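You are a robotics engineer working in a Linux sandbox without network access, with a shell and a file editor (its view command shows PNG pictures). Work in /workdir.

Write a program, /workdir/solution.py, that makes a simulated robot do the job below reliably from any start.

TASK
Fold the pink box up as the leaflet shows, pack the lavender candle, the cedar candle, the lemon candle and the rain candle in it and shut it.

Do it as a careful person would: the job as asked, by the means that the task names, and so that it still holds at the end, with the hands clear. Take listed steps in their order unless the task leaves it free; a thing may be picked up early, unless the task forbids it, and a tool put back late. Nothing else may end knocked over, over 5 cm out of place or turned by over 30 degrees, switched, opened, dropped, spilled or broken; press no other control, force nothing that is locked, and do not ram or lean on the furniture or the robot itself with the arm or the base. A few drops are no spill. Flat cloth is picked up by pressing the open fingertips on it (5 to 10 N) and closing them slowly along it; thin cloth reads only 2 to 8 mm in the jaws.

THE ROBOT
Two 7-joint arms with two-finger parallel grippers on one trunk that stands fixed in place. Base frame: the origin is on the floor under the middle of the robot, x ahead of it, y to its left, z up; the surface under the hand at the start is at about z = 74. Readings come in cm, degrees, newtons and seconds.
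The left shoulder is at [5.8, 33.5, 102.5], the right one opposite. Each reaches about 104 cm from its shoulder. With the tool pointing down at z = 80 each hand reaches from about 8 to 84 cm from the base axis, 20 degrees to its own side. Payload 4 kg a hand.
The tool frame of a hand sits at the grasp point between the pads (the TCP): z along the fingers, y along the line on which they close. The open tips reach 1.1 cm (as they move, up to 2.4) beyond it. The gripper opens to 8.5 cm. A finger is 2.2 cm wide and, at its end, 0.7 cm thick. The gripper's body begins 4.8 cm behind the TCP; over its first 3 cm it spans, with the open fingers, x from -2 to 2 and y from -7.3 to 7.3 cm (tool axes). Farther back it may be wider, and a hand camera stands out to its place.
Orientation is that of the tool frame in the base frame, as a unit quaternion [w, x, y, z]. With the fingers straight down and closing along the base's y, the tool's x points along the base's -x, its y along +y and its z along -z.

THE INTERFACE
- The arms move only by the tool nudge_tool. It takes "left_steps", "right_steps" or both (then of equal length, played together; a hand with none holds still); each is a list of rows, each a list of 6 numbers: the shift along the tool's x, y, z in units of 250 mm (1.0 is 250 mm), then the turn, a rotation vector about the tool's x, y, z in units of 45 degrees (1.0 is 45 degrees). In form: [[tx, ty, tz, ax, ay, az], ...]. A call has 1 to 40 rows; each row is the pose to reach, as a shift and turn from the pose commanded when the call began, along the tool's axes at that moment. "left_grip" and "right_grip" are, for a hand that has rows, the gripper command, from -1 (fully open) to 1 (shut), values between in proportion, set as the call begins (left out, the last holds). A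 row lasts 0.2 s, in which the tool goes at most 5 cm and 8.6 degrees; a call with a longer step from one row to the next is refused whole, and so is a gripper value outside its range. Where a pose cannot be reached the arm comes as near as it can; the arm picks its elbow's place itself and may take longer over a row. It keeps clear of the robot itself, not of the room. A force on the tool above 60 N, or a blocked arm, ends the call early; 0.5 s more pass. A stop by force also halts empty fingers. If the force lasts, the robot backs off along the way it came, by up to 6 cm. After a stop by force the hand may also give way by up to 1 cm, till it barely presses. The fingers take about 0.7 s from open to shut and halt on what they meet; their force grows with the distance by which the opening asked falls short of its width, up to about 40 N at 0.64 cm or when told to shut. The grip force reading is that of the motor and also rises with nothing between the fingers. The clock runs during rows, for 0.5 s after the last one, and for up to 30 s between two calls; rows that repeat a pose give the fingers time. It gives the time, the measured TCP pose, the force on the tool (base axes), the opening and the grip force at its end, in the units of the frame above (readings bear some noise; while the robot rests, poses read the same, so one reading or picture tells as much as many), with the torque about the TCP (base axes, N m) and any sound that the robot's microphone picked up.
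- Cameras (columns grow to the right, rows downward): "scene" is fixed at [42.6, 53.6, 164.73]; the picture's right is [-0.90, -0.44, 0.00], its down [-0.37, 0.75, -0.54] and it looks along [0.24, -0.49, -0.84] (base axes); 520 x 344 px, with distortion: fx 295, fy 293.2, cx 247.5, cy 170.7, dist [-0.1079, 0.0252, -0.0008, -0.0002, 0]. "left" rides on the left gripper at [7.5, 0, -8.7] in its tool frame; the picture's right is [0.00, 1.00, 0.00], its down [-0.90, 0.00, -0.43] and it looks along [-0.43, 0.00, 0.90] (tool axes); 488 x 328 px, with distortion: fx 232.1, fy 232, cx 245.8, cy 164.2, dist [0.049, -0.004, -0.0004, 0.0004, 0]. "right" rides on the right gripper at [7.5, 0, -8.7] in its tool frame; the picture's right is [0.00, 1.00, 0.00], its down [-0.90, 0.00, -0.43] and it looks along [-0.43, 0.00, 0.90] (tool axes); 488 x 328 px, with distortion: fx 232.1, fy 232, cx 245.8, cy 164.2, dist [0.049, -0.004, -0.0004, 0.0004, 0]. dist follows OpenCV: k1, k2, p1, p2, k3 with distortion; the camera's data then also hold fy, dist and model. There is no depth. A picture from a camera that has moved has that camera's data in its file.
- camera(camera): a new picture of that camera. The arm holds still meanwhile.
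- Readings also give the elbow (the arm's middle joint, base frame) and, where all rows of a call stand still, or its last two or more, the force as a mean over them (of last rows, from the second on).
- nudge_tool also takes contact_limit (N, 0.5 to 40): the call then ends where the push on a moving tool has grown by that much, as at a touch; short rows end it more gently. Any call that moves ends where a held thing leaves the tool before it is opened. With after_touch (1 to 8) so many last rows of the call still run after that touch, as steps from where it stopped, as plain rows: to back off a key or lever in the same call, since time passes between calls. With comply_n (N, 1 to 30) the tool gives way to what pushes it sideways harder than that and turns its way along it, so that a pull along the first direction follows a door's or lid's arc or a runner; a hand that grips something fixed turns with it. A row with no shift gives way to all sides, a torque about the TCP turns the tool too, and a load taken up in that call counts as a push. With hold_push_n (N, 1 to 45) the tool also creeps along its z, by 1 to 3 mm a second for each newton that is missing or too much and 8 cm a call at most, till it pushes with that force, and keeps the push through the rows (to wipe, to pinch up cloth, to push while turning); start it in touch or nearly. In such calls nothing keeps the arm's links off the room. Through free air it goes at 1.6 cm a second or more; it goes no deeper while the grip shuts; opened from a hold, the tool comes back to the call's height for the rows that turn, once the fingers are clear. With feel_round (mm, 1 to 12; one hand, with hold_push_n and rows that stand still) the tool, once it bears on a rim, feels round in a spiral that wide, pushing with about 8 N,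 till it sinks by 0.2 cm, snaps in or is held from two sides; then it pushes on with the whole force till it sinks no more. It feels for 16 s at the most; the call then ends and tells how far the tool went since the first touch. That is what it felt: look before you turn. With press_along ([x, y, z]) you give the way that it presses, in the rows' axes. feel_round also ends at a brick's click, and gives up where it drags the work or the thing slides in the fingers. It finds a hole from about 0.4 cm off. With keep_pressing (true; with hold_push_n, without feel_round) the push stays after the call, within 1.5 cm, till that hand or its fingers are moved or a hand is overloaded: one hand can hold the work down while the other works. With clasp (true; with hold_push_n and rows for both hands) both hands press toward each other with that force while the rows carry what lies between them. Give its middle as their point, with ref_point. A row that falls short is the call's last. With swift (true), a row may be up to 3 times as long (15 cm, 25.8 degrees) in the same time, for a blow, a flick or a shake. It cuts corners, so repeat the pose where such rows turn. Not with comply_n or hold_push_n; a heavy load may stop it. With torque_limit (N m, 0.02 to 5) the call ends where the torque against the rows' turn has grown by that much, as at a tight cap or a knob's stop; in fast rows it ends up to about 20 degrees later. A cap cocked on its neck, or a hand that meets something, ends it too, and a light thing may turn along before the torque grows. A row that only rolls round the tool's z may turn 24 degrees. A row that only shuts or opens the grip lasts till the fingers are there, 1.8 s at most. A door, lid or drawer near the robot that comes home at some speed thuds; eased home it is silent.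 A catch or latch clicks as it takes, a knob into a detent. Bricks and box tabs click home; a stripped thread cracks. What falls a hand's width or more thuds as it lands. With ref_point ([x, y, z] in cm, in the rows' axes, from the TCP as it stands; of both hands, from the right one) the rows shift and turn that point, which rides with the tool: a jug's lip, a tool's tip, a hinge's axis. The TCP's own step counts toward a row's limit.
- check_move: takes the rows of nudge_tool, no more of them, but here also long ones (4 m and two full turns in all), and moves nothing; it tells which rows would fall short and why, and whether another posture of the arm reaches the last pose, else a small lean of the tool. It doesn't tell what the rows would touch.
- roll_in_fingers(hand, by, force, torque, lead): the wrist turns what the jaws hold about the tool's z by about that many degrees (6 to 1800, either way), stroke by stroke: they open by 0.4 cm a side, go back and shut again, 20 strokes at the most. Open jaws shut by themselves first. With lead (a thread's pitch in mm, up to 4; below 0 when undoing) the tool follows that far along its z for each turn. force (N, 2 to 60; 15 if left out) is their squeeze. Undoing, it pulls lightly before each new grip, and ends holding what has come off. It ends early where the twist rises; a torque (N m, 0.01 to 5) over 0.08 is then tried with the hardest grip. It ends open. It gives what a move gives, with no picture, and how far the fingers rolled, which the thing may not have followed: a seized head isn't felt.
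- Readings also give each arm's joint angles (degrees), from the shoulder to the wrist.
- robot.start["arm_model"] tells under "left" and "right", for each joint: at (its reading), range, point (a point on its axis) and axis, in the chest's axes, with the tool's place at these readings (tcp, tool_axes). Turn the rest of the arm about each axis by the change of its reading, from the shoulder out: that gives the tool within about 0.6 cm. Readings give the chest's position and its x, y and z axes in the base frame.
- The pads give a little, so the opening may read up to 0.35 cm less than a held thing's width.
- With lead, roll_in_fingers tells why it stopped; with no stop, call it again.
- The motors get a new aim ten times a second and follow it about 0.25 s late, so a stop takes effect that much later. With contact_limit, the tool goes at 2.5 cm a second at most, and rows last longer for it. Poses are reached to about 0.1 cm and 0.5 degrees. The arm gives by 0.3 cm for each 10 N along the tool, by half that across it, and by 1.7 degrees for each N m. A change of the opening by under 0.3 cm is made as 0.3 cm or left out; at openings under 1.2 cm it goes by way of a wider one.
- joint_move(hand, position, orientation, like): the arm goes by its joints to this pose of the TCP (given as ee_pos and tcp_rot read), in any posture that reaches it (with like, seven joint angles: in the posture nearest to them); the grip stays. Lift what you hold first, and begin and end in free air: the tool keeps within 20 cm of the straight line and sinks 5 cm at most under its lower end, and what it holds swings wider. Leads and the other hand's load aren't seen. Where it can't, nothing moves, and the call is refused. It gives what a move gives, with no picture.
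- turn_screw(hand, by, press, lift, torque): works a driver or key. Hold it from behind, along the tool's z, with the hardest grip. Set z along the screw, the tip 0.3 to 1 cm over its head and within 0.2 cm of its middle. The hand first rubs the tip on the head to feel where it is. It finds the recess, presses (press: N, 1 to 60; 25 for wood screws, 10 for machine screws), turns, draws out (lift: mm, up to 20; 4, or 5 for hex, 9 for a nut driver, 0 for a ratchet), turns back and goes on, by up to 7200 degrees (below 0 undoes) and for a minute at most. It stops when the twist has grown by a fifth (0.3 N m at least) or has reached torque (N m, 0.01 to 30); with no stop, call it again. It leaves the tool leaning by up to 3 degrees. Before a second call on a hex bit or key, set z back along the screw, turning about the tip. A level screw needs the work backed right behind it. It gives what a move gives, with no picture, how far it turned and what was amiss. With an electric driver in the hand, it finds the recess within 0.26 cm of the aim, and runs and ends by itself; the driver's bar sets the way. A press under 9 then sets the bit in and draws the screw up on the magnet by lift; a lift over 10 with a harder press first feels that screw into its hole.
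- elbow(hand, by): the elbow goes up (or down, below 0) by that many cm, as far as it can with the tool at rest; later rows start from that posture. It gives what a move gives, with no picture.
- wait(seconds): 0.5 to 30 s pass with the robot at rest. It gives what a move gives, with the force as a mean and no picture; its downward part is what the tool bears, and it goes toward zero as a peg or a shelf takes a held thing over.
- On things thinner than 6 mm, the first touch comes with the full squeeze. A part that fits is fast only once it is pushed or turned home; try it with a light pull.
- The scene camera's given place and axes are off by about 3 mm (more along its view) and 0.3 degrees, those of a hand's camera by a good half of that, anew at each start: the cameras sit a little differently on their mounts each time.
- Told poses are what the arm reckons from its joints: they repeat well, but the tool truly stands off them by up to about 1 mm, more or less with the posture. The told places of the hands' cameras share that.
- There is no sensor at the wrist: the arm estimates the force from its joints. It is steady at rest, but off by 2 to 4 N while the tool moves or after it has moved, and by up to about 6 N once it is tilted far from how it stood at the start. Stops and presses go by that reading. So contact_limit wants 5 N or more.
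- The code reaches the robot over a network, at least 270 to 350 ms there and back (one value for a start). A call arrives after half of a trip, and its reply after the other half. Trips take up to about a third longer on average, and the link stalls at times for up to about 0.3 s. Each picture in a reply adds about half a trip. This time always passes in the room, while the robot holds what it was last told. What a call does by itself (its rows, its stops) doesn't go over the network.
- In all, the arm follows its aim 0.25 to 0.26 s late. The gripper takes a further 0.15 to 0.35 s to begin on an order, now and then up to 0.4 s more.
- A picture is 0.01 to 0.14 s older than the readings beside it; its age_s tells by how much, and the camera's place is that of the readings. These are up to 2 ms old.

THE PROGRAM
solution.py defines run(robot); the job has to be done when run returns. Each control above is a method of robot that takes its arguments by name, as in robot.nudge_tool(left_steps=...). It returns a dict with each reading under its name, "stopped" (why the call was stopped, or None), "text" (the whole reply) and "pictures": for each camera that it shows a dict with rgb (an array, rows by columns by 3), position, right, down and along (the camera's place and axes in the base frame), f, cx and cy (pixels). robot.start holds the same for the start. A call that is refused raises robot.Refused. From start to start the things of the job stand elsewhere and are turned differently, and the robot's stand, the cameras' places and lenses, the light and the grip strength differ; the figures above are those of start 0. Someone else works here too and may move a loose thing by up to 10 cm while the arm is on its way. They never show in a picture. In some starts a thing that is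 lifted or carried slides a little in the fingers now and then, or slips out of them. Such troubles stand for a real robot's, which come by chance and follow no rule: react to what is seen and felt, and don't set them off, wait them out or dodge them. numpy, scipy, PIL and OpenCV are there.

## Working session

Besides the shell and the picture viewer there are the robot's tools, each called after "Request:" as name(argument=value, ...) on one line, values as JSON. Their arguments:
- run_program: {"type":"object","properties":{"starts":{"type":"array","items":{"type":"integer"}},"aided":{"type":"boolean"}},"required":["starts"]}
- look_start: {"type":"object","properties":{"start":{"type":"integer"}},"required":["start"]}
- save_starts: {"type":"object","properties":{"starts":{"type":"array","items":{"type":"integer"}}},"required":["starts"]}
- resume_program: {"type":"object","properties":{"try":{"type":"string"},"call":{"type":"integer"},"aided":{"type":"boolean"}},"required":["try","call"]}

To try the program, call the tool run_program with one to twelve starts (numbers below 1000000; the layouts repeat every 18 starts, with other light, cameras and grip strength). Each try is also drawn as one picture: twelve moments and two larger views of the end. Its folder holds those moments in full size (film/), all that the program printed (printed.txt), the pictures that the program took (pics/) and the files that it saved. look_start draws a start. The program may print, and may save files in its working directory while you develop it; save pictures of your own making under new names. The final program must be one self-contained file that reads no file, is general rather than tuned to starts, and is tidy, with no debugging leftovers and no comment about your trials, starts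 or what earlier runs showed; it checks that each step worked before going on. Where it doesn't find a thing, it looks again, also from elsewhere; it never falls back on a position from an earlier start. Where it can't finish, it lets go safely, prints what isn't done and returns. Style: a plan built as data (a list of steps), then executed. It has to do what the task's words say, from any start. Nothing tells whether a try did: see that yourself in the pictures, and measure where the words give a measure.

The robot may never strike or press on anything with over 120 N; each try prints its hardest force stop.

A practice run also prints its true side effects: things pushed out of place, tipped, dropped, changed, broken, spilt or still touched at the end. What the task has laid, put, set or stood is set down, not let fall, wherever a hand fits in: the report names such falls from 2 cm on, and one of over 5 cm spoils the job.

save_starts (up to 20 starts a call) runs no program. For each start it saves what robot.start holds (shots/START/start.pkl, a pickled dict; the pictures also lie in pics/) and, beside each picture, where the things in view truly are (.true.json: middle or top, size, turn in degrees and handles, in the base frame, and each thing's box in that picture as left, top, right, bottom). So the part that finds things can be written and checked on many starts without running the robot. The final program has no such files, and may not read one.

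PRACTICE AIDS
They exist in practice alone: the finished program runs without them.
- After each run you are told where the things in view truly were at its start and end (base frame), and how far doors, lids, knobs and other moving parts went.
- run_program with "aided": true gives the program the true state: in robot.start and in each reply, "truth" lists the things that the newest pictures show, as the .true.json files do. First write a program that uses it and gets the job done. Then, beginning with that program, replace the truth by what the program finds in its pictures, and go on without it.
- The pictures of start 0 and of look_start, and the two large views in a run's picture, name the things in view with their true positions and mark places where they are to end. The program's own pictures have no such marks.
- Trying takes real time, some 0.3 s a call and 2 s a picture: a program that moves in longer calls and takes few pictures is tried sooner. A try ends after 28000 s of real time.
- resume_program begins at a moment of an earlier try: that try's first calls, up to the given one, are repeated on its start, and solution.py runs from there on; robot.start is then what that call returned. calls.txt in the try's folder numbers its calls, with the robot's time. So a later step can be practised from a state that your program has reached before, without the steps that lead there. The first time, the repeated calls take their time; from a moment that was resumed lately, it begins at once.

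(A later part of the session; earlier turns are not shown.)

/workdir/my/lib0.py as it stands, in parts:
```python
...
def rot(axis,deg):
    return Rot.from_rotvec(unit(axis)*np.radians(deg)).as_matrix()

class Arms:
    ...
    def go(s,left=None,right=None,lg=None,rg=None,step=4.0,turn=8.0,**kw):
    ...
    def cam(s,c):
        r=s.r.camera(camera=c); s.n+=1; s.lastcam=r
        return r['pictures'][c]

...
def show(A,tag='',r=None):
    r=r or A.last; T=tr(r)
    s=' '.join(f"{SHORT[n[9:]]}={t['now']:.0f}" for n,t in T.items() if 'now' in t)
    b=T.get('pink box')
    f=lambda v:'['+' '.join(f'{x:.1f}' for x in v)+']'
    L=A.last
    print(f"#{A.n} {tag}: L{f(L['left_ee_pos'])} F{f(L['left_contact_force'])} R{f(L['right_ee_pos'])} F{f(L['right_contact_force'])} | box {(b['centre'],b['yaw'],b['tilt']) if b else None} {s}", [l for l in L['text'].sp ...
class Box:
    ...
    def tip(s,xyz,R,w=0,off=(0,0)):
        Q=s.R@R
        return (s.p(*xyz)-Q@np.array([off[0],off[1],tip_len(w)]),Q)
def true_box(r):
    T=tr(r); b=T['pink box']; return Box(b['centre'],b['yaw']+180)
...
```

```bash
cd /workdir; cut -c1-200 runs/003_start0/printed.txt | head -75; ls runs/003_start0/pics runs/003_start0/film
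```

```text
#1 above: L[66.4 11.8 77.4] F[-2.4 1.8 -0.8] R[52.1 3.2 77.4] F[0.6 0.6 -0.3] | box ([66.9, 6.4, 74.1], -179.0, 0) nS=-0 FW=-0 WT=-0 nBE=0 IW=-0 nFE=-0 fS=-0 fFE=-0 BW=-0 nW=0 []
STOPPED stopped in row 9 (left hand): the force on the tool changed by as much as was asked; the commanded pose now lies on the row's line, as far along as the tool got
#2 hold: L[66.4 11.8 76.6] F[-2.1 3.5 1.2] R[52.1 3.2 77.4] F[0.2 1.0 -0.2] | box ([66.9, 6.4, 74.1], -179.0, 0) nS=0 FW=0 WT=-0 nBE=0 IW=-0 nFE=0 fS=0 fFE=0 BW=-0 fBE=0 []
t: 5.3
left_ee_pos: [66.4, 11.78, 76.58]
left_tcp_rot: [0.085, -0.032, 0.95, -0.299]
left_contact_force: [-2.1, 3.5, 1.2]
left_ft_torque: [-0.49, 0.01, 0.14]
left_width: 0.0
left_gripper_force: 29.6
left_joint angles: [-21.7, 68.8, -50.6, 83.1, 24.1, 28.6, 158.6]
left_elbow: [42.0, 48.08, 118.2]
right_ee_pos: [52.09, 3.22, 77.43]
right_tcp_rot: [-0.001, -0.006, 1.0, 0.001]
right_contact_force: [0.2, 1.0, -0.2]
right_ft_torque: [-0.09, -0.05, -0.01]
right_width: 0.0
right_gripper_force: 29.6
right_joint angles: [20.5, 59.3, -36.3, 73.3, 36.3, 58.9, 118.7]
right_elbow: [39.89, -21.0, 124.29]
left joints allow a turn about the tool's z of: [40.0, -360.0]
chest position: [-0.01, 0.0, 102.48]
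chest axes: [[1.0, 0.0, 0.0001], [0.0, 1.0, 0.0], [-0.0001, 0.0, 1.0]]
stopped in row 9 (left hand): the force on the tool changed by as much as was asked; the commanded pose now lies on the row's line, as far along as the tool got
STOPPED stopped in row 15 (right hand): the force on the tool changed by as much as was asked; the commanded pose now lies on the row's line, as far along as the tool got
#3 table: L[66.4 11.8 76.6] F[-1.0 2.8 -0.3] R[52.1 3.2 76.4] F[-0.8 1.1 1.0] | box ([66.9, 6.4, 74.1], -179.0, 0) nS=0 FW=0 WT=-0 nBE=0 IW=-0 nFE=0 fS=-0 fFE=0 BW=-0 nW=0 []
t: 9.1
left_ee_pos: [66.39, 11.77, 76.61]
left_tcp_rot: [0.085, -0.032, 0.95, -0.299]
left_contact_force: [-1.0, 2.8, -0.3]
left_ft_torque: [-0.49, 0.0, 0.14]
left_width: 0.0
left_gripper_force: 29.2
left_joint angles: [-21.7, 68.7, -50.6, 83.2, 24.1, 28.6, 158.5]
left_elbow: [42.0, 48.08, 118.2]
right_ee_pos: [52.09, 3.23, 76.43]
right_tcp_rot: [-0.001, -0.006, 1.0, 0.0]
right_contact_force: [-0.8, 1.1, 1.0]
right_ft_torque: [-0.1, -0.15, 0.05]
right_width: 0.0
right_gripper_force: 29.2
right_joint angles: [20.7, 60.1, -35.9, 73.5, 36.8, 57.8, 118.5]
right_elbow: [40.19, -20.81, 123.79]
right joints allow a turn about the tool's z of: [350.0, -70.0]
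chest position: [-0.0, 0.0, 102.48]
chest axes: [[1.0, 0.0, 0.0], [0.0, 1.0, 0.0], [0.0, 0.0, 1.0]]
stopped in row 15 (right hand): the force on the tool changed by as much as was asked; the commanded pose now lies on the row's line, as far along as the tool got
#7 z: L[66.4 11.8 76.6] F[-1.2 2.8 -0.5] R[52.1 3.2 76.4] F[-0.6 1.2 0.5] | box ([66.9, 6.4, 74.1], -179.0, 0) nS=-0 FW=0 WT=-0 nBE=0 IW=-0 nFE=0 fS=-0 fFE=0 BW=-0 nW=0 []
#8 x-14.5: L[66.4 11.8 76.6] F[-1.3 2.8 -0.5] R[52.5 3.2 76.4] F[-0.5 1.6 0.5] | box ([66.9, 6.4, 74.1], -179.0, 0) nS=-0 FW=0 WT=-0 nBE=0 IW=-0 nFE=0 fS=-0 fFE=0 BW=-0 nW=0 []
#9 x-14.4: L[66.4 11.8 76.6] F[-1.3 2.8 -0.6] R[52.5 3.2 76.4] F[-0.1 2.0 0.2] | box ([66.9, 6.4, 74.1], -179.0, 0) nS=-0 FW=0 WT=-0 nBE=0 IW=-0 nFE=0 fS=-0 fFE=0 BW=-0 nW=0 []
#10 x-14.3: L[66.4 11.8 76.6] F[-1.2 2.7 -0.5] R[52.7 3.2 76.4] F[-0.7 2.4 0.1] | box ([66.9, 6.5, 74.1], -179.0, 0) nS=-0 FW=0 nBE=0 WT=-0 IW=-0 nFE=0 fS=0 fFE=0 BW=-0 nW=0 []
#11 x-14.2: L[66.4 11.8 76.6] F[-1.0 2.9 -0.6] R[52.7 3.2 76.4] F[-1.8 1.5 0.3] | box ([67.0, 6.5, 74.1], -179.0, 0) nS=-0 FW=0 WT=-0 nBE=0 IW=-0 nFE=0 fS=0 fFE=0 BW=-0 nW=0 []
#12 x-14.1: L[66.4 11.8 76.6] F[-0.8 3.1 -0.5] R[52.8 3.2 76.5] F[-1.7 1.7 0.5] | box ([67.1, 6.5, 74.2], -179.0, 0) nS=-0 FW=0 nBE=0 WT=-0 IW=-0 nFE=0 fS=0 fFE=0 BW=-0 nW=0 []
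#13 a3: L[66.4 11.8 76.6] F[-1.1 3.1 -0.4] R[52.9 3.2 76.7] F[-1.2 1.7 -0.2] | box ([67.1, 6.5, 74.2], -179.0, 0) nS=0 FW=0 WT=-0 nBE=0 nFE=0 IW=-0 fS=0 fFE=0 BW=-0 nW=0 []
#14 a6: L[66.4 11.8 76.6] F[-1.1 3.0 -0.4] R[52.9 3.2 76.9] F[-1.8 0.6 -0.1] | box ([67.1, 6.5, 74.1], -179.0, 0) nS=0 FW=0 WT=-0 nBE=0 nFE=0 IW=-0 fS=0 fFE=0 BW=-0 nW=0 []
#15 a10: L[66.4 11.8 76.6] F[-1.3 3.0 -0.4] R[52.9 3.2 77.2] F[-2.0 0.9 0.1] | box ([67.1, 6.5, 74.1], -179.0, 0) nS=0 FW=0 WT=-0 nBE=0 nFE=0 IW=-0 fS=0 fFE=0 BW=-0 nW=0 []
#16 a15: L[66.4 11.8 76.6] F[-1.4 2.9 -0.5] R[53.0 3.2 77.6] F[-1.7 0.5 -0.6] | box ([67.1, 6.5, 74.1], -179.0, 0) nS=0 FW=0 WT=-0 nBE=0 nFE=0 IW=-0 fS=0 fFE=0 BW=-0 nW=0 []
#17 a20: L[66.4 11.8 76.6] F[-1.4 2.9 -0.5] R[53.1 3.2 78.0] F[-1.9 0.7 -0.3] | box ([67.1, 6.5, 74.1], -179.0, 0) nS=0 FW=0 WT=-0 nBE=0 nFE=0 IW=-0 fS=0 fFE=0 BW=-0 nW=0 []
#18 a30: L[66.4 11.8 76.6] F[-1.4 3.0 -0.6] R[53.5 3.2 78.6] F[-0.7 -0.2 -0.9] | box ([67.1, 6.5, 74.1], -179.0, 0) nS=0 FW=0 WT=-0 nBE=0 nFE=0 IW=-0 fS=0 fFE=0 BW=-0 nW=0 []
#19 a45: L[66.4 11.8 76.6] F[-1.4 3.0 -0.5] R[54.3 3.2 79.6] F[-0.6 1.9 -1.6] | box ([67.1, 6.5, 74.1], -179.0, 0) FW=0 nS=0 WT=-0 nBE=0 nFE=0 IW=-0 fS=0 fFE=0 BW=-0 fBE=0 []
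#20 a60: L[66.4 11.8 76.6] F[-1.4 2.9 -0.5] R[55.3 3.2 80.3] F[-0.1 -0.1 -1.0] | box ([67.1, 6.5, 74.1], -179.0, 0) FW=0 nS=0 WT=-0 nBE=0 nFE=0 IW=-0 fS=0 fFE=0 BW=-0 fBE=0 []
#23 push 60: L[66.4 11.8 76.6] F[-1.5 3.0 -0.5] R[55.8 3.2 79.3] F[0.2 0.2 -0.7] | box ([67.1, 6.5, 74.1], -179.0, 0) nS=0 FW=0 WT=-0 nBE=0 nFE=0 IW=-0 fS=0 fFE=0 BW=-0 nW=0 fBE=0 []
#24 released: L[66.4 11.8 76.6] F[-1.2 3.0 -0.4] R[51.0 3.1 79.3] F[-0.1 -0.5 -0.6] | box ([67.1, 6.5, 74.1], -179.0, 0) FW=0 nS=0 WT=-0 nBE=0 nFE=0 IW=-0 fS=0 fFE=0 BW=-0 fBE=0 nW=0 []
#24 5s: L[66.4 11.8 76.6] F[-1.5 2.9 -0.4] R[51.0 3.2 79.4] F[-0.1 -0.3 -0.6] | box ([67.1, 6.5, 74.1], -179.0, 0) FW=0 nS=0 WT=-0 nBE=0 nFE=0 IW=-0 fS=0 fFE=0 BW=-0 fBE=0 nW=0 []
#25 push 90: L[66.4 11.8 76.6] F[-1.5 3.0 -0.5] R[57.5 3.2 79.3] F[-1.6 0.1 0.5] | box ([67.1, 6.5, 74.1], -179.0, 0) nS=0 FW=0 WT=-0 nBE=0 nFE=0 IW=-0 fS=-0 fFE=0 BW=-0 nW=0 fBE=0 []
#26 released: L[66.4 11.8 76.6] F[-1.4 3.0 -0.4] R[51.0 3.1 79.4] F[1.1 2.0 0.7] | box ([67.1, 6.5, 74.1], -179.0, 0) FW=0 nS=0 WT=-0 nBE=0 nFE=0 IW=-0 fS=-0 fFE=0 BW=-0 fBE=0 nW=0 []
#26 5s: L[66.4 11.8 76.6] F[-1.5 3.0 -0.5] R[51.0 3.1 79.4] F[1.2 2.4 0.6] | box ([67.1, 6.5, 74.1], -179.0, 0) FW=0 nS=0 WT=-0 nBE=0 nFE=0 IW=-0 fS=-0 fFE=0 BW=-0 fBE=0 nW=0 []
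#27 push 110: L[66.4 11.8 76.6] F[-1.6 2.9 -0.5] R[58.6 3.3 79.4] F[-0.3 0.2 -0.4] | box ([67.1, 6.5, 74.1], -179.0, 0) nS=0 FW=0 WT=-0 nBE=0 nFE=0 IW=-0 fS=-0 BW=-0 fFE=0 nW=0 fBE=-0 []
#28 released: L[66.4 11.8 76.6] F[-1.3 3.0 -0.5] R[51.0 3.1 79.4] F[1.5 1.3 -0.4] | box ([67.1, 6.5, 74.1], -179.0, 0) FW=0 nS=0 WT=-0 nBE=0 nFE=0 IW=-0 fS=-0 fFE=0 BW=-0 fBE=0 nW=0 []
#28 5s: L[66.4 11.8 76.6] F[-1.4 2.9 -0.5] R[51.0 3.1 79.4] F[1.7 1.6 -0.6] | box ([67.1, 6.5, 74.1], -179.0, 0) FW=0 nS=0 WT=-0 nBE=0 nFE=0 IW=-0 fS=-0 fFE=0 BW=-0 fBE=-0 nW=0 []
runs/003_start0/film:
00_0s.png
01_5s.png
02_9s.png
03_20s.png
04_25s.png
05_27s.png
06_37s.png
07_42s.png
08_48s.png
09_59s.png
10_60s.png
11_60s.png

runs/003_start0/pics:
000_left.json
000_left.png
000_right.json
000_right.png
000_scene.json
000_scene.png
005_scene.json
005_scene.png
006_right.json
006_right.png
007_left.json
007_left.png
025_scene.json
025_scene.png
026_right.json
026_right.png
041_scene.json
041_scene.png
042_right.json
042_right.png
```

View /workdir/runs/003_start0/film.png

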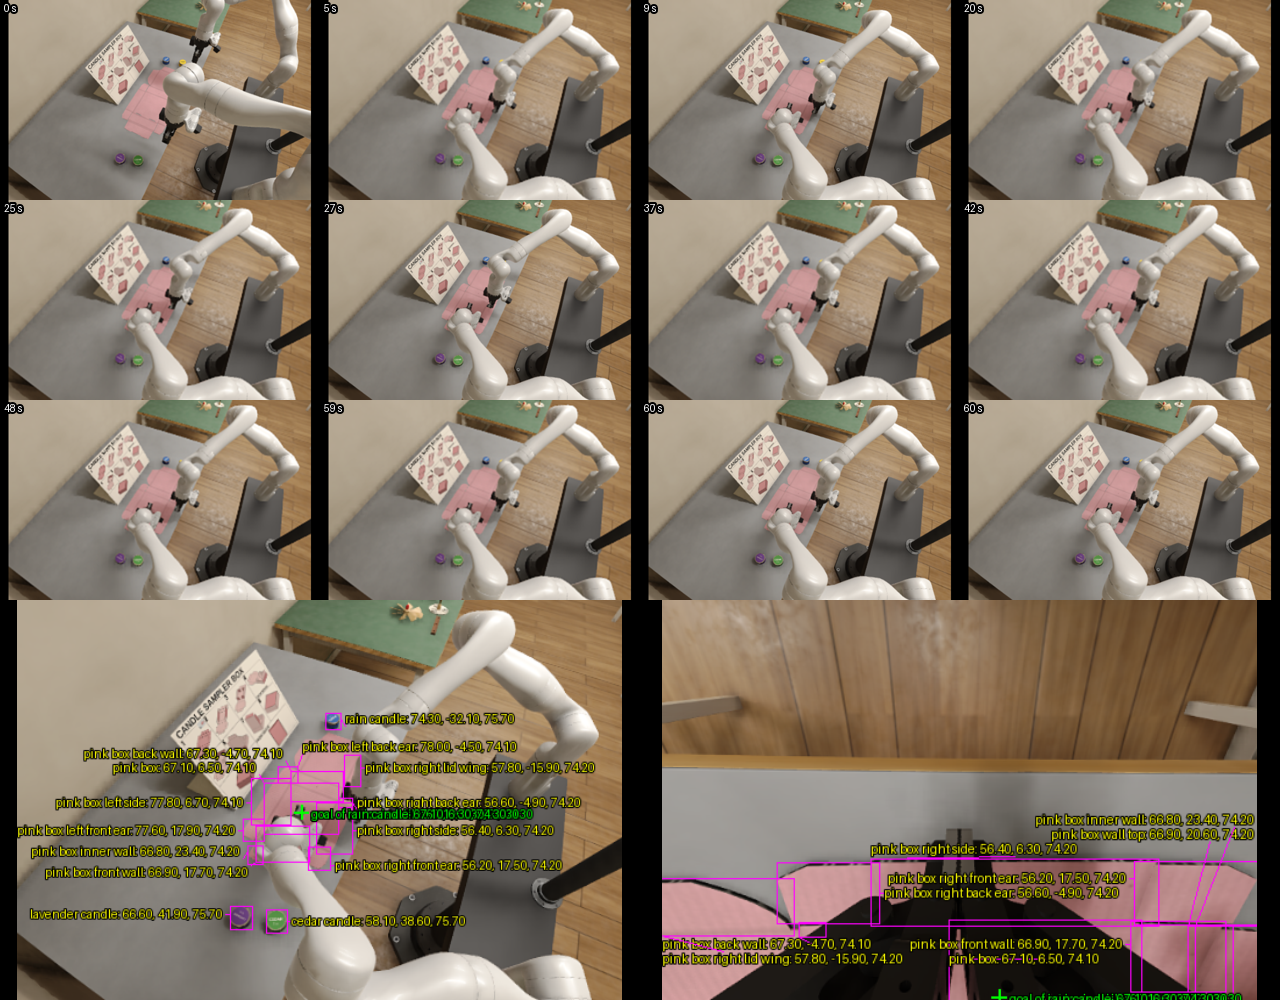

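```bash
cd /workdir; cat > my/e2.py <<'E'
def run(robot):
    A=Arms(robot)
    B=Box([66.9,6.4],0.8)
    RL=rot(X,-35)@rot(Y,-10)@D
    A.go(left=[B.tip((0,4,10),RL),B.tip((0,4,1.5),RL)],right=[B.tip((-14.8,-3,8),D),B.tip((-14.8,-3,1),D)],lg=0,rg=0); show(A,'above')
    A.go(left=[B.tip((0,4,-0.5),RL)],step=0.2,contact_limit=10); show(A,'hold')
    p,R=A.cmd['left']
    A.go(left=[(p-[0,0,0.4],R)],step=0.1); show(A,'hold')
    A.go(right=[B.tip((-14.8,-3,0.03),D)],step=0.3); show(A,'z')
    for x in (-14.4,-14.2,-14.1):
        A.go(right=[B.tip((x,-3,0.03),D)]); show(A,f'x{x}')
    for a in (3,6,10,15,20,30,45,60):
        r=4.85
        A.go(right=[B.tip((-8.15-1.1-r*np.cos(np.radians(a)),-3,0.03+r*np.sin(np.radians(a))*0.9),D)],step=0.3); show(A,f'a{a}')
    A.cam('scene'); A.cam('right')
    for a in (60,90,110):
        r=3.0
        xx=-8.15-1.1-0.13-r/np.tan(np.radians(a))
        A.go(right=[B.tip((xx,-3,3.0),D)],step=0.5); show(A,f'push {a}')
        A.go(right=[B.tip((-16,-3,3.0),D)],step=2); show(A,f'released')
        A.last=robot.wait(seconds=5); show(A,'5s')
    A.cam('scene'); A.cam('right')
E
cat my/lib0.py my/e2.py > solution.py
```

```text
(no output)
```

Request:
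run_program(starts=[0], aided=true)

```text
start 0: the program ran to its end; ended at 55 s after 28 calls; force stops 0; side effects: sampler is still touched; picture: runs/004_start0/film.png
truly, at the start (base frame, cm): pink box middle [66.9, 6.4, 74.1], turned -179.0 degrees; lavender candle middle [66.6, 41.9, 75.7], turned 0.0 degrees; pink box inside top [66.9, 6.3, 74.3], turned -179.0 degrees; cedar candle middle [58.1, 38.6, 75.7], turned -152.0 degrees; lemon candle middle [62.7, -34.8, 75.7], turned -153.0 degrees; rain candle middle [74.3, -32.1, 75.7], turned 71.0 degrees; pink box right lid wing middle [57.5, -15.9, 74.1], turned to 0.0 degrees (shut 90.0, open 0.0); pink box right front ear middle [56.1, 17.6, 74.1], turned to -0.0 degrees (shut 90.0, open 0.0); pink box right back ear middle [56.3, -4.8, 74.1], turned to 0.0 degrees (shut 90.0, open 0.0); pink box lid middle [67.2, -15.5, 74.1], turned to 0.0 degrees (shut 90.0, open 0.0); pink box lid flap middle [67.3, -25.7, 74.1], turned to 0.0 degrees (shut 90.0, open 0.0); pink box inner wall middle [66.7, 23.4, 74.1], turned to -0.0 degrees (shut 90.0, open 0.0); pink box back wall middle [67.0, -4.8, 74.1], turned to -0.0 degrees (shut 90.0, open 0.0); pink box wall top middle [66.8, 20.6, 74.1], turned to -0.0 degrees (shut 90.0, open 0.0); pink box front wall middle [66.8, 17.7, 74.1], turned to -0.0 degrees (shut 90.0, open 0.0); pink box right side middle [56.2, 6.3, 74.1], turned to -0.0 degrees (shut 90.0, open 0.0)
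truly, at the end (base frame, cm): pink box middle [67.0, 6.4, 74.1], turned -179.0 degrees; lavender candle middle [66.6, 41.9, 75.7], turned 0.0 degrees; cedar candle middle [58.1, 38.6, 75.7], turned -152.0 degrees; rain candle middle [74.3, -32.1, 75.7], turned 71.0 degrees; pink box front wall middle [66.9, 17.7, 74.2], turned to 0.0 degrees (shut 90.0, open 0.0); pink box right side middle [56.3, 6.3, 74.2], turned to 0.4 degrees (shut 90.0, open 0.0); pink box wall top middle [66.8, 20.6, 74.2], turned to -0.0 degrees (shut 90.0, open 0.0); pink box right back ear middle [56.5, -4.9, 74.2], turned to 0.0 degrees (shut 90.0, open 0.0); pink box inner wall middle [66.8, 23.4, 74.2], turned to -0.0 degrees (shut 90.0, open 0.0); pink box right front ear middle [56.2, 17.6, 74.2], turned to -0.0 degrees (shut 90.0, open 0.0); pink box left side middle [77.7, 6.6, 74.2], turned to 0.0 degrees (shut 90.0, open 0.0); pink box left front ear middle [77.6, 17.8, 74.2], turned to 0.0 degrees (shut 90.0, open 0.0); pink box back wall middle [67.2, -4.8, 74.1], turned to 0.0 degrees (shut 90.0, open 0.0); pink box left back ear middle [77.9, -4.6, 74.2], turned to 0.0 degrees (shut 90.0, open 0.0); pink box right lid wing middle [57.6, -15.9, 74.2], turned to 0.0 degrees (shut 90.0, open 0.0); pink box lid middle [67.3, -15.5, 74.1], turned to -0.0 degrees (shut 90.0, open 0.0)
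truly, parts that move: pink box right lid wing turns from 90 (shut) to 0 (open) degrees: 0 at the start, 0 to 0 on the way, 0 at the end; pink box right front ear turns from 90 (shut) to 0 (open) degrees: -0 at the start, -0 to -0 on the way, -0 at the end; pink box right back ear turns from 90 (shut) to 0 (open) degrees: 0 at the start, 0 to 0 on the way, 0 at the end; pink box lid turns from 90 (shut) to 0 (open) degrees: 0 at the start, 0 to 0 on the way, -0 at the end; pink box lid flap turns from 90 (shut) to 0 (open) degrees: 0 at the start, 0 to 0 on the way, 0 at the end; pink box inner wall turns from 90 (shut) to 0 (open) degrees: -0 at the start, -0 to -0 on the way, -0 at the end; pink box back wall turns from 90 (shut) to 0 (open) degrees: -0 at the start, -0 to -0 on the way, 0 at the end; pink box wall top turns from 90 (shut) to 0 (open) degrees: -0 at the start, -0 to -0 on the way, -0 at the end
.9 3.2 77.6] F[0.4 -0.1 -1.1] | box ([67.0, 6.4, 74.1], -179.0, 0) nS=0 FW=0 WT=-0 nBE=0 IW=-0 nFE=0 fS=0 fFE=0 BW=0 nW=0 []
#12 a20: L[66.5 11.8 76.5] F[-2.0 3.4 5.0] R[53.1 3.2 77.9] F[-0.1 0.8 -1.1] | box ([67.0, 6.4, 74.1], -179.0, 0) nS=0 FW=0 WT=-0 nBE=0 IW=-0 nFE=0 fS=0 fFE=0 BW=0 nW=0 []
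#13 a30: L[66.5 11.8 76.5] F[-1.9 3.4 5.0] R[53.5 3.2 78.7] F[-0.8 -0.7 0.5] | box ([67.0, 6.4, 74.1], -179.0, 0) nS=0 FW=0 WT=-0 nBE=0 IW=-0 nFE=0 fS=0 fFE=0 BW=0 fBE=0 []
#14 a45: L[66.5 11.8 76.5] F[-2.0 3.2 4.9] R[54.2 3.3 79.5] F[-0.6 1.1 -0.3] | box ([67.0, 6.4, 74.1], -179.0, 0) FW=0 nS=0 WT=-0 nBE=0 IW=-0 nFE=0 fS=0 fFE=0 BW=0 fBE=0 []
#15 a60: L[66.5 11.8 76.5] F[-2.0 3.3 5.0] R[55.2 3.3 80.2] F[-1.4 0.6 -0.3] | box ([67.0, 6.4, 74.1], -179.0, 0) FW=0 nS=0 WT=-0 nBE=0 IW=-0 nFE=0 fS=0 fFE=0 BW=0 fBE=0 []
#18 push 60: L[66.5 11.8 76.5] F[-2.0 3.2 5.0] R[55.8 3.2 79.5] F[-0.2 0.7 -0.5] | box ([67.0, 6.4, 74.1], -179.0, 0) nS=0 FW=0 WT=-0 nBE=0 IW=-0 nFE=0 fS=0 fFE=0 BW=0 nW=0 fBE=0 LID=-0 []
#19 released: L[66.5 11.8 76.5] F[-1.7 3.2 4.9] R[50.9 3.2 79.4] F[1.7 -0.3 -0.7] | box ([67.0, 6.4, 74.1], -179.0, 0) FW=0 nS=0 WT=-0 nBE=0 IW=-0 nFE=0 fS=0 fFE=0 BW=0 fBE=0 nW=0 LID=-0 []
#19 5s: L[66.5 11.8 76.5] F[-1.9 3.2 5.0] R[50.9 3.2 79.4] F[1.9 -0.4 -0.7] | box ([67.0, 6.4, 74.1], -179.0, 0) FW=0 nS=0 WT=-0 nBE=0 IW=-0 nFE=0 fS=0 fFE=0 BW=0 fBE=0 nW=0 LID=-0 []
#20 push 90: L[66.5 11.8 76.5] F[-1.9 3.2 5.0] R[57.5 3.2 79.4] F[0.1 1.1 -1.8] | box ([67.0, 6.4, 74.1], -179.0, 0) nS=0 FW=0 WT=-0 nBE=0 IW=-0 nFE=0 fS=0 fFE=0 BW=0 nW=0 fBE=0 LID=-0 []
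#21 released: L[66.5 11.8 76.5] F[-1.7 3.2 4.9] R[50.9 3.2 79.5] F[1.7 0.4 -0.6] | box ([67.0, 6.4, 74.1], -179.0, 0) FW=0 nS=0 WT=-0 nBE=0 IW=-0 nFE=0 fS=0 fFE=0 BW=0 fBE=0 nW=0 LID=-0 []
#21 5s: L[66.5 11.8 76.5] F[-1.8 3.2 4.9] R[50.9 3.2 79.4] F[1.4 0.4 -0.5] | box ([67.0, 6.4, 74.1], -179.0, 0) FW=0 nS=0 WT=-0 nBE=0 IW=-0 nFE=0 fS=0 fFE=0 BW=0 fBE=0 nW=0 LID=-0 []
#22 push 110: L[66.5 11.8 76.5] F[-1.9 3.1 4.9] R[58.6 3.3 79.3] F[-0.7 1.2 -0.9] | box ([67.0, 6.4, 74.1], -179.0, 0) FW=0 nS=0 WT=-0 nBE=0 IW=-0 nFE=0 fS=0 fFE=0 BW=0 nW=0 fBE=0 LID=-0 []
#23 released: L[66.5 11.8 76.5] F[-1.7 3.1 4.9] R[50.9 3.1 79.5] F[0.9 0.9 0.1] | box ([67.0, 6.4, 74.1], -179.0, 0) FW=0 nS=0 WT=-0 nBE=0 IW=-0 nFE=0 fS=0 fFE=0 BW=0 fBE=0 nW=0 LID=-0 []
#23 5s: L[66.5 11.8 76.5] F[-1.7 3.0 4.8] R[50.9 3.2 79.4] F[1.3 1.0 0.1] | box ([67.0, 6.4, 74.1], -179.0, 0) FW=0 nS=0 WT=-0 nBE=0 IW=-0 nFE=-0 fS=0 fFE=0 BW=0 fBE=0 nW=0 LID=-0 []
```

```bash
cd /workdir; cut -c1-200 $(ls -d runs/* | tail -1)/printed.txt | head -22
```

```text
#1 above: L[66.4 11.8 77.4] F[-2.4 1.8 -0.8] R[52.1 3.2 77.4] F[0.6 0.6 -0.3] | box ([66.9, 6.4, 74.1], -179.0, 0) nS=-0 FW=-0 WT=-0 nBE=0 IW=-0 nFE=-0 fS=-0 fFE=-0 BW=-0 nW=0 []
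STOPPED stopped in row 9 (left hand): the force on the tool changed by as much as was asked; the commanded pose now lies on the row's line, as far along as the tool got
#2 hold: L[66.4 11.8 76.6] F[-2.1 3.5 1.2] R[52.1 3.2 77.4] F[0.2 1.0 -0.2] | box ([66.9, 6.4, 74.1], -179.0, 0) nS=0 FW=0 WT=-0 nBE=0 IW=-0 nFE=0 fS=0 fFE=0 BW=-0 fBE=0 []
#3 hold: L[66.4 11.8 76.5] F[-3.5 3.9 5.3] R[52.1 3.2 77.4] F[0.3 1.0 -0.2] | box ([66.9, 6.4, 74.1], -179.0, 0) nS=0 FW=0 WT=-0 nBE=0 IW=-0 nFE=0 fS=0 fFE=0 BW=-0 fBE=0 []
#4 z: L[66.4 11.8 76.5] F[-3.4 4.0 5.6] R[52.1 3.2 76.5] F[0.8 1.3 0.0] | box ([66.9, 6.4, 74.1], -179.0, 0) nS=0 FW=0 WT=-0 nBE=0 IW=-0 nFE=0 fS=0 fFE=0 BW=0 nW=0 []
#5 x-14.4: L[66.4 11.8 76.5] F[-3.4 4.0 5.5] R[52.5 3.2 76.5] F[0.7 1.2 -0.1] | box ([66.9, 6.4, 74.1], -179.0, 0) nS=0 FW=0 WT=-0 nBE=0 IW=-0 nFE=0 fS=0 fFE=0 BW=0 nW=0 []
#6 x-14.2: L[66.4 11.8 76.5] F[-3.2 3.9 5.3] R[52.7 3.2 76.5] F[0.5 1.0 -0.1] | box ([66.9, 6.4, 74.1], -179.0, 0) nS=-0 FW=0 WT=-0 nBE=0 IW=-0 nFE=0 fS=0 fFE=0 BW=0 nW=0 []
#7 x-14.1: L[66.4 11.8 76.5] F[-2.7 3.7 5.1] R[52.7 3.2 76.5] F[-0.6 0.1 0.0] | box ([67.0, 6.4, 74.1], -179.0, 0) nS=0 FW=0 WT=-0 nBE=0 IW=-0 nFE=0 fS=0 fFE=0 BW=0 nW=0 []
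#8 a3: L[66.5 11.8 76.5] F[-2.1 3.4 5.0] R[52.7 3.3 76.7] F[-0.9 1.4 -1.2] | box ([67.0, 6.4, 74.1], -179.0, 0) nS=0 FW=0 WT=-0 nBE=0 IW=-0 nFE=0 fS=0 fFE=0 BW=0 nW=0 []
#9 a6: L[66.5 11.8 76.5] F[-2.0 3.3 4.9] R[52.8 3.2 77.0] F[0.4 1.6 -1.8] | box ([67.0, 6.4, 74.1], -179.0, 0) nS=0 FW=0 WT=-0 nBE=0 IW=-0 nFE=0 fS=0 fFE=0 BW=0 nW=0 []
#10 a10: L[66.5 11.8 76.5] F[-2.0 3.3 4.9] R[52.8 3.2 77.3] F[1.3 0.6 -1.9] | box ([67.0, 6.4, 74.1], -179.0, 0) nS=0 FW=0 WT=-0 nBE=0 IW=-0 nFE=0 fS=0 fFE=0 BW=0 nW=0 []
#11 a15: L[66.5 11.8 76.5] F[-1.8 3.3 4.8] R[52.9 3.2 77.6] F[0.4 -0.1 -1.1] | box ([67.0, 6.4, 74.1], -179.0, 0) nS=0 FW=0 WT=-0 nBE=0 IW=-0 nFE=0 fS=0 fFE=0 BW=0 nW=0 []
#12 a20: L[66.5 11.8 76.5] F[-2.0 3.4 5.0] R[53.1 3.2 77.9] F[-0.1 0.8 -1.1] | box ([67.0, 6.4, 74.1], -179.0, 0) nS=0 FW=0 WT=-0 nBE=0 IW=-0 nFE=0 fS=0 fFE=0 BW=0 nW=0 []
#13 a30: L[66.5 11.8 76.5] F[-1.9 3.4 5.0] R[53.5 3.2 78.7] F[-0.8 -0.7 0.5] | box ([67.0, 6.4, 74.1], -179.0, 0) nS=0 FW=0 WT=-0 nBE=0 IW=-0 nFE=0 fS=0 fFE=0 BW=0 fBE=0 []
#14 a45: L[66.5 11.8 76.5] F[-2.0 3.2 4.9] R[54.2 3.3 79.5] F[-0.6 1.1 -0.3] | box ([67.0, 6.4, 74.1], -179.0, 0) FW=0 nS=0 WT=-0 nBE=0 IW=-0 nFE=0 fS=0 fFE=0 BW=0 fBE=0 []
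#15 a60: L[66.5 11.8 76.5] F[-2.0 3.3 5.0] R[55.2 3.3 80.2] F[-1.4 0.6 -0.3] | box ([67.0, 6.4, 74.1], -179.0, 0) FW=0 nS=0 WT=-0 nBE=0 IW=-0 nFE=0 fS=0 fFE=0 BW=0 fBE=0 []
#18 push 60: L[66.5 11.8 76.5] F[-2.0 3.2 5.0] R[55.8 3.2 79.5] F[-0.2 0.7 -0.5] | box ([67.0, 6.4, 74.1], -179.0, 0) nS=0 FW=0 WT=-0 nBE=0 IW=-0 nFE=0 fS=0 fFE=0 BW=0 nW=0 fBE=0 LID=-0 []
#19 released: L[66.5 11.8 76.5] F[-1.7 3.2 4.9] R[50.9 3.2 79.4] F[1.7 -0.3 -0.7] | box ([67.0, 6.4, 74.1], -179.0, 0) FW=0 nS=0 WT=-0 nBE=0 IW=-0 nFE=0 fS=0 fFE=0 BW=0 fBE=0 nW=0 LID=-0 []
#19 5s: L[66.5 11.8 76.5] F[-1.9 3.2 5.0] R[50.9 3.2 79.4] F[1.9 -0.4 -0.7] | box ([67.0, 6.4, 74.1], -179.0, 0) FW=0 nS=0 WT=-0 nBE=0 IW=-0 nFE=0 fS=0 fFE=0 BW=0 fBE=0 nW=0 LID=-0 []
#20 push 90: L[66.5 11.8 76.5] F[-1.9 3.2 5.0] R[57.5 3.2 79.4] F[0.1 1.1 -1.8] | box ([67.0, 6.4, 74.1], -179.0, 0) nS=0 FW=0 WT=-0 nBE=0 IW=-0 nFE=0 fS=0 fFE=0 BW=0 nW=0 fBE=0 LID=-0 []
#21 released: L[66.5 11.8 76.5] F[-1.7 3.2 4.9] R[50.9 3.2 79.5] F[1.7 0.4 -0.6] | box ([67.0, 6.4, 74.1], -179.0, 0) FW=0 nS=0 WT=-0 nBE=0 IW=-0 nFE=0 fS=0 fFE=0 BW=0 fBE=0 nW=0 LID=-0 []
#21 5s: L[66.5 11.8 76.5] F[-1.8 3.2 4.9] R[50.9 3.2 79.4] F[1.4 0.4 -0.5] | box ([67.0, 6.4, 74.1], -179.0, 0) FW=0 nS=0 WT=-0 nBE=0 IW=-0 nFE=0 fS=0 fFE=0 BW=0 fBE=0 nW=0 LID=-0 []
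```

```bash
cd /workdir; cat > my/e2.py <<'E'
def run(robot):
    A=Arms(robot)
    B=Box([66.9,6.4],0.8)
    RL=rot(X,-30)@rot(Y,-10)@D
    A.go(left=[B.tip((0,4,10),RL),B.tip((0,4,1.5),RL)],right=[B.tip((-14.8,-3,8),D),B.tip((-14.8,-3,1),D)],lg=0,rg=0); show(A,'above')
    A.go(left=[B.tip((0,4,-0.5),RL)],step=0.2,contact_limit=10); show(A,'hold')
    p,R=A.cmd['left']
    A.go(left=[(p-[0,0,0.8],R)],step=0.1); show(A,'hold')
    Rz=rot(Z,-90)@D   # tool y -> +X, camera toward +Y
    Rz=rot(Z,90)@D   # tool y -> -X, camera toward -Y
    for name,R,w,off,dz in (('side',D,0,(-0.9,0),0.02),('back',Rz,0,(0,-0.7),0.02),('inner',rot(Y,-8)@Rz,5,(0,2.5),0.12)):
        B=true_box(A.last); B.R=rot(Z,0.8)
        A.go(right=[B.tip((-14.0,-3,3),R,w,off)],rg=w)
        A.go(right=[B.tip((-14.0,-3,dz),R,w,off)],step=0.5); show(A,name)
        for x in (-13.3,-13.1,-12.9,-12.7):
            A.go(right=[B.tip((x,-3,dz),R,w,off)]); show(A,f'x{x}')
        for a in (3,6,10,20,30):
            r=4.55
            A.go(right=[B.tip((-8.15-r*np.cos(np.radians(a)),-3,dz+r*np.sin(np.radians(a))),R,w,off)],step=0.3); show(A,f'a{a}')
        A.cam('right')
        A.go(right=[B.tip((-14.5,-3,3),R,w,off)]); show(A,'rel')
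E
cat my/lib0.py my/e2.py > solution.py
```

```text
(no output)
```

Request:
run_program(starts=[0], aided=true)

```text
start 0: the program ran to its end; ended at 58 s after 42 calls; force stops 0; side effects: sampler is still touched; picture: runs/005_start0/film.png
truly, at the start (base frame, cm): pink box middle [66.9, 6.4, 74.1], turned -179.0 degrees; lavender candle middle [66.6, 41.9, 75.7], turned 0.0 degrees; pink box inside top [66.9, 6.3, 74.3], turned -179.0 degrees; cedar candle middle [58.1, 38.6, 75.7], turned -152.0 degrees; lemon candle middle [62.7, -34.8, 75.7], turned -153.0 degrees; rain candle middle [74.3, -32.1, 75.7], turned 71.0 degrees; pink box right lid wing middle [57.5, -15.9, 74.1], turned to 0.0 degrees (shut 90.0, open 0.0); pink box right front ear middle [56.1, 17.6, 74.1], turned to -0.0 degrees (shut 90.0, open 0.0); pink box right back ear middle [56.3, -4.8, 74.1], turned to 0.0 degrees (shut 90.0, open 0.0); pink box lid middle [67.2, -15.5, 74.1], turned to 0.0 degrees (shut 90.0, open 0.0); pink box lid flap middle [67.3, -25.7, 74.1], turned to 0.0 degrees (shut 90.0, open 0.0); pink box inner wall middle [66.7, 23.4, 74.1], turned to -0.0 degrees (shut 90.0, open 0.0); pink box back wall middle [67.0, -4.8, 74.1], turned to -0.0 degrees (shut 90.0, open 0.0); pink box wall top middle [66.8, 20.6, 74.1], turned to -0.0 degrees (shut 90.0, open 0.0); pink box front wall middle [66.8, 17.7, 74.1], turned to -0.0 degrees (shut 90.0, open 0.0); pink box right side middle [56.2, 6.3, 74.1], turned to -0.0 degrees (shut 90.0, open 0.0)
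truly, at the end (base frame, cm): pink box middle [67.3, 6.5, 74.1], turned -179.0 degrees; lavender candle middle [66.6, 41.9, 75.7], turned 0.0 degrees; pink box inside top [67.3, 6.3, 74.3], turned -179.0 degrees; cedar candle middle [58.1, 38.6, 75.7], turned -152.0 degrees; lemon candle middle [62.7, -34.8, 75.7], turned -153.0 degrees; rain candle middle [74.3, -32.1, 75.7], turned 71.0 degrees; pink box right side middle [56.6, 6.2, 74.2], turned to 1.3 degrees (shut 90.0, open 0.0); pink box front wall middle [67.0, 17.7, 74.2], turned to 0.0 degrees (shut 90.0, open 0.0); pink box right back ear middle [56.9, -5.0, 74.2], turned to 0.0 degrees (shut 90.0, open 0.0); pink box wall top middle [67.0, 20.6, 74.2], turned to -0.0 degrees (shut 90.0, open 0.0); pink box inner wall middle [66.9, 23.4, 74.2], turned to -0.0 degrees (shut 90.0, open 0.0); pink box right front ear middle [56.3, 17.5, 74.2], turned to 0.0 degrees (shut 90.0, open 0.0); pink box left side middle [78.0, 6.7, 74.2], turned to 0.0 degrees (shut 90.0, open 0.0); pink box left front ear middle [77.7, 18.0, 74.2], turned to 0.0 degrees (shut 90.0, open 0.0); pink box back wall middle [67.6, -4.8, 74.1], turned to 0.0 degrees (shut 90.0, open 0.0); pink box right lid wing middle [58.1, -16.0, 74.2], turned to 0.0 degrees (shut 90.0, open 0.0)
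truly, parts that move: pink box right lid wing turns from 90 (shut) to 0 (open) degrees: 0 at the start, 0 to 0 on the way, 0 at the end; pink box right front ear turns from 90 (shut) to 0 (open) degrees: -0 at the start, -0 to -0 on the way, 0 at the end; pink box right back ear turns from 90 (shut) to 0 (open) degrees: 0 at the start, 0 to 0 on the way, 0 at the end; pink box lid turns from 90 (shut) to 0 (open) degrees: 0 at the start, 0 to 0 on the way, 0 at the end; pink box lid flap turns from 90 (shut) to 0 (open) degrees: 0 at the start, 0 to 0 on the way, 0 at the end; pink box inner wall turns from 90 (shut) to 0 (open) degrees: -0 at the start, -0 to -0 on the way, -0 at the end; pink box back wall turns from 90 (shut) to 0 (open) degrees: -0 at the start, -0 to -0 on the way, 0 at the end; pink box wall top turns from 90 (shut) to 0 (open) degrees: -0 at the start, -0 to -0 on the way, -0 at the end
76.6] F[-1.5 3.4 10.7] R[53.6 2.4 77.9] F[0.8 0.5 -1.6] | box ([67.3, 6.5, 74.1], -179.0, 0) nS=1 FW=0 nBE=0 WT=-0 IW=-0 nFE=0 fS=0 fFE=0 BW=0 nW=0 []
off right 1.27 16.3
#29 rel: L[66.7 11.6 76.6] F[-1.3 3.2 10.4] R[51.3 3.0 78.5] F[-0.3 1.2 0.1] | box ([67.3, 6.5, 74.1], -179.0, 0) FW=0 nS=1 WT=-0 nBE=0 IW=-0 nFE=0 fS=0 fFE=0 BW=0 fBE=0 []
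off right 1.83 16.3
off right 1.58 16.2
#31 inner: L[66.7 11.6 76.6] F[-1.0 3.2 10.1] R[54.5 2.1 76.4] F[-4.6 -3.8 12.6] | box ([67.3, 6.5, 74.1], -179.0, 0) nS=1 FW=0 nBE=0 WT=-0 IW=-0 nFE=0 fS=0 fFE=0 BW=0 nW=0 []
off right 1.82 15.8
#32 x-13.3: L[66.7 11.6 76.6] F[-1.0 3.2 10.2] R[54.9 2.1 76.4] F[-9.2 -2.4 14.6] | box ([67.3, 6.5, 74.1], -179.0, 0) nS=1 FW=0 nBE=0 WT=-0 IW=-0 nFE=0 fS=0 fFE=0 BW=0 nW=0 []
off right 1.83 15.9
#33 x-13.1: L[66.7 11.6 76.6] F[-1.0 3.2 10.2] R[55.1 2.1 76.5] F[-9.6 -0.3 13.8] | box ([67.3, 6.5, 74.1], -179.0, 0) nS=1 FW=0 nBE=0 WT=-0 IW=-0 nFE=0 fS=0 fFE=0 BW=0 nW=0 []
off right 1.83 15.9
#34 x-12.9: L[66.7 11.6 76.6] F[-1.0 3.1 10.1] R[55.3 2.1 76.4] F[-9.2 -0.1 13.7] | box ([67.3, 6.5, 74.1], -179.0, 0) nS=1 FW=0 nBE=0 WT=-0 IW=-0 nFE=0 fS=0 fFE=0 BW=0 nW=0 []
off right 1.84 15.9
#35 x-12.7: L[66.7 11.6 76.6] F[-1.0 3.1 10.2] R[55.5 2.1 76.4] F[-9.4 1.0 13.6] | box ([67.3, 6.5, 74.1], -179.0, 0) nS=1 FW=0 nBE=0 WT=-0 IW=-0 nFE=0 fS=0 fFE=0 BW=0 nW=0 []
off right 1.86 16.2
#36 a3: L[66.7 11.6 76.6] F[-1.1 3.1 10.2] R[55.5 2.1 76.5] F[-7.7 2.3 10.8] | box ([67.3, 6.5, 74.1], -179.0, 0) nS=1 FW=0 nBE=0 WT=-0 IW=-0 nFE=0 fS=0 fFE=0 BW=0 nW=0 []
off right 1.89 16.2
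#37 a6: L[66.7 11.6 76.6] F[-1.2 3.1 10.4] R[55.6 2.0 76.5] F[-5.9 2.2 7.4] | box ([67.3, 6.5, 74.1], -179.0, 0) nS=1 FW=0 nBE=0 WT=-0 IW=-0 nFE=0 fS=0 fFE=0 BW=0 nW=0 []
off right 1.99 16.3
#38 a10: L[66.7 11.6 76.6] F[-1.4 3.1 10.6] R[55.9 1.8 76.5] F[-1.4 3.3 1.7] | box ([67.3, 6.5, 74.1], -179.0, 0) nS=1 FW=0 nBE=0 WT=-0 IW=-0 nFE=0 fS=0 fFE=0 BW=0 nW=0 []
off right 2.17 16.2
#39 a20: L[66.7 11.6 76.6] F[-1.5 3.2 10.7] R[56.1 1.7 77.2] F[-0.4 1.1 -1.1] | box ([67.3, 6.5, 74.1], -179.0, 0) nS=1 FW=0 nBE=0 WT=-0 IW=-0 nFE=0 fS=0 fFE=0 BW=0 nW=0 []
off right 2.23 16.3
#40 a30: L[66.7 11.6 76.6] F[-1.4 3.1 10.5] R[56.4 1.6 77.9] F[-1.4 0.8 -0.1] | box ([67.3, 6.5, 74.1], -179.0, 0) nS=1 FW=0 nBE=0 WT=-0 IW=-0 nFE=0 fS=0 fFE=0 BW=0 nW=0 []
off right 1.66 16.2
#42 rel: L[66.7 11.6 76.6] F[-1.1 3.0 10.4] R[54.2 2.2 78.5] F[-1.5 1.3 0.1] | box ([67.3, 6.5, 74.1], -179.0, 0) nS=1 FW=0 nBE=0 WT=-0 IW=-0 nFE=0 fS=0 fFE=0 BW=0 nW=0 []
```

```bash
cd /workdir; cut -c1-200 $(ls -d runs/* | tail -1)/printed.txt | head -28
```

```text
#1 above: L[66.4 11.6 77.5] F[-2.1 1.8 -0.6] R[52.1 3.2 77.4] F[0.7 0.9 -0.1] | box ([66.9, 6.4, 74.1], -179.0, 0) nS=-0 FW=-0 WT=-0 nBE=0 IW=-0 nFE=-0 fS=-0 fFE=-0 BW=-0 fBE=0 []
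STOPPED stopped in row 10 (left hand): the force on the tool changed by as much as was asked; the commanded pose now lies on the row's line, as far along as the tool got
#2 hold: L[66.4 11.6 76.7] F[-2.1 3.0 1.6] R[52.1 3.2 77.5] F[0.1 1.2 0.2] | box ([66.9, 6.4, 74.1], -179.0, 0) nS=0 FW=0 WT=-0 nBE=0 IW=-0 nFE=0 fS=0 fFE=0 BW=-0 fBE=0 []
off left 0.72 0.2
#3 hold: L[66.4 11.6 76.6] F[-6.0 5.0 11.7] R[52.0 3.2 77.5] F[0.0 1.2 0.2] | box ([66.9, 6.4, 74.1], -179.0, 0) nS=0 FW=0 WT=-0 nBE=0 IW=-0 nFE=0 fS=0 fFE=0 BW=0 fBE=0 []
#5 side: L[66.4 11.6 76.6] F[-6.0 5.1 12.0] R[51.9 3.2 76.5] F[0.3 1.7 1.0] | box ([67.0, 6.4, 74.1], -179.0, 0) nS=0 FW=0 WT=-0 nBE=0 IW=-0 nFE=0 fS=0 fFE=0 BW=0 fBE=0 []
#6 x-13.3: L[66.5 11.6 76.6] F[-5.8 5.1 12.0] R[52.7 3.2 76.5] F[-0.9 0.3 0.4] | box ([67.0, 6.4, 74.1], -179.0, 0) nS=0 FW=0 nBE=0 WT=-0 IW=-0 nFE=0 fS=0 fFE=0 BW=0 nW=0 []
#7 x-13.1: L[66.5 11.6 76.6] F[-4.5 4.5 11.0] R[52.8 3.2 76.5] F[-3.4 0.1 0.4] | box ([67.0, 6.4, 74.1], -179.0, 0) nS=0 FW=0 nBE=0 WT=-0 IW=-0 nFE=0 fS=0 fFE=0 BW=-0 nW=0 []
#8 x-12.9: L[66.6 11.6 76.6] F[-2.8 3.8 10.7] R[52.9 3.2 76.5] F[-5.1 0.1 0.8] | box ([67.1, 6.4, 74.1], -179.0, 0) nS=-0 FW=0 nBE=0 WT=-0 IW=-0 nFE=0 fS=0 fFE=0 BW=0 nW=0 []
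#9 x-12.7: L[66.7 11.6 76.6] F[-2.0 3.7 10.6] R[53.0 3.2 76.5] F[-5.4 0.6 0.3] | box ([67.2, 6.5, 74.1], -179.0, 0) nS=-0 FW=0 nBE=0 WT=-0 IW=-0 nFE=0 fS=0 fFE=0 BW=-0 nW=0 []
#10 a3: L[66.7 11.6 76.6] F[-1.7 3.6 10.6] R[53.0 3.2 76.5] F[-4.1 0.8 -1.4] | box ([67.2, 6.5, 74.1], -179.0, 0) nS=1 FW=0 nBE=0 WT=-0 IW=-0 nFE=0 fS=0 fFE=0 BW=0 fBE=0 []
#11 a6: L[66.7 11.6 76.6] F[-1.2 3.2 10.3] R[53.1 3.3 76.8] F[-3.6 0.1 -1.7] | box ([67.3, 6.5, 74.1], -179.0, 0) nS=2 FW=0 WT=-0 nBE=0 IW=-0 nFE=0 fS=0 fFE=0 BW=0 fBE=0 []
#12 a10: L[66.7 11.6 76.6] F[-1.4 3.4 10.7] R[53.4 3.2 77.3] F[0.3 -0.8 -1.4] | box ([67.3, 6.5, 74.1], -179.0, 0) nS=1 FW=0 WT=-0 nBE=0 IW=-0 nFE=0 fS=0 fFE=0 BW=0 fBE=0 []
#13 a20: L[66.7 11.6 76.6] F[-1.4 3.4 10.8] R[53.5 3.2 78.1] F[0.4 0.9 -0.6] | box ([67.3, 6.5, 74.1], -179.0, 0) nS=1 FW=0 WT=-0 nBE=0 IW=-0 nFE=0 fS=0 fFE=0 BW=0 fBE=0 []
#14 a30: L[66.7 11.6 76.6] F[-1.5 3.4 10.7] R[53.9 3.3 78.8] F[-0.6 1.1 -1.4] | box ([67.3, 6.5, 74.1], -179.0, 0) nS=1 FW=0 WT=-0 nBE=0 IW=-0 nFE=0 fS=0 fFE=0 BW=0 fBE=0 []
#16 rel: L[66.7 11.6 76.6] F[-1.3 3.3 10.5] R[51.5 3.2 79.5] F[-0.1 1.5 -0.7] | box ([67.3, 6.5, 74.1], -179.0, 0) FW=0 nS=1 WT=-0 nBE=0 IW=-0 nFE=0 fS=0 fFE=0 BW=0 fBE=0 []
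off right 0.23 14.3
off right 0.26 14.3
#18 back: L[66.7 11.6 76.6] F[-1.5 3.4 10.7] R[52.4 3.1 76.4] F[-0.5 1.2 -0.1] | box ([67.3, 6.5, 74.1], -179.0, 0) nS=1 FW=0 WT=-0 nBE=0 IW=-0 nFE=0 fS=0 fFE=0 BW=0 fBE=0 []
off right 0.5 14.8
#19 x-13.3: L[66.7 11.6 76.6] F[-1.3 3.3 10.6] R[53.0 3.0 76.5] F[0.4 1.6 -1.3] | box ([67.3, 6.5, 74.1], -179.0, 0) nS=1 FW=0 nBE=0 WT=-0 IW=-0 nFE=0 fS=0 fFE=0 BW=0 nW=0 []
off right 0.68 14.8
#20 x-13.1: L[66.7 11.6 76.6] F[-1.5 3.3 10.7] R[53.0 3.0 76.4] F[0.3 1.0 -1.6] | box ([67.3, 6.5, 74.1], -179.0, 0) nS=1 FW=0 nBE=0 WT=-0 IW=-0 nFE=0 fS=0 fFE=0 BW=0 nW=0 []
off right 0.75 15.3
#21 x-12.9: L[66.7 11.6 76.6] F[-1.7 3.5 11.0] R[53.1 2.9 76.4] F[0.7 -0.5 2.3] | box ([67.3, 6.5, 74.1], -179.0, 0) nS=1 FW=0 nBE=0 WT=-0 IW=-0 nFE=0 fS=0 fFE=0 BW=0 nW=0 []
off right 0.93 15.3
#22 x-12.7: L[66.7 11.6 76.6] F[-1.5 3.4 10.7] R[53.1 2.9 76.4] F[0.6 -0.8 2.6] | box ([67.3, 6.5, 74.1], -179.0, 0) nS=1 FW=0 nBE=0 WT=-0 IW=-0 nFE=0 fS=0 fFE=0 BW=0 nW=0 []
off right 0.9 15.3
```

```bash
cd /workdir; R=$(ls -d runs/* | tail -1); ls $R/pics; python3 -c "
from PIL import Image
import glob
fs=sorted(glob.glob('$R/pics/0*_right.png'))[1:]
W=Image.new('RGB',(488*3,328+344))
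for i,f in enumerate(fs): W.paste(Image.open(f),(488*i,0))
fs=sorted(glob.glob('$R/film/*.png'))
for i,k in enumerate((3,6,9)): W.paste(Image.open(fs[k]),(488*i,328))
W.save('my/z.png')
print(Image.open(fs[0]).size)
"
```

```text
000_left.json
000_left.png
000_right.json
000_right.png
000_scene.json
000_scene.png
019_right.json
019_right.png
035_right.json
035_right.png
051_right.json
051_right.png
(640, 400)
```

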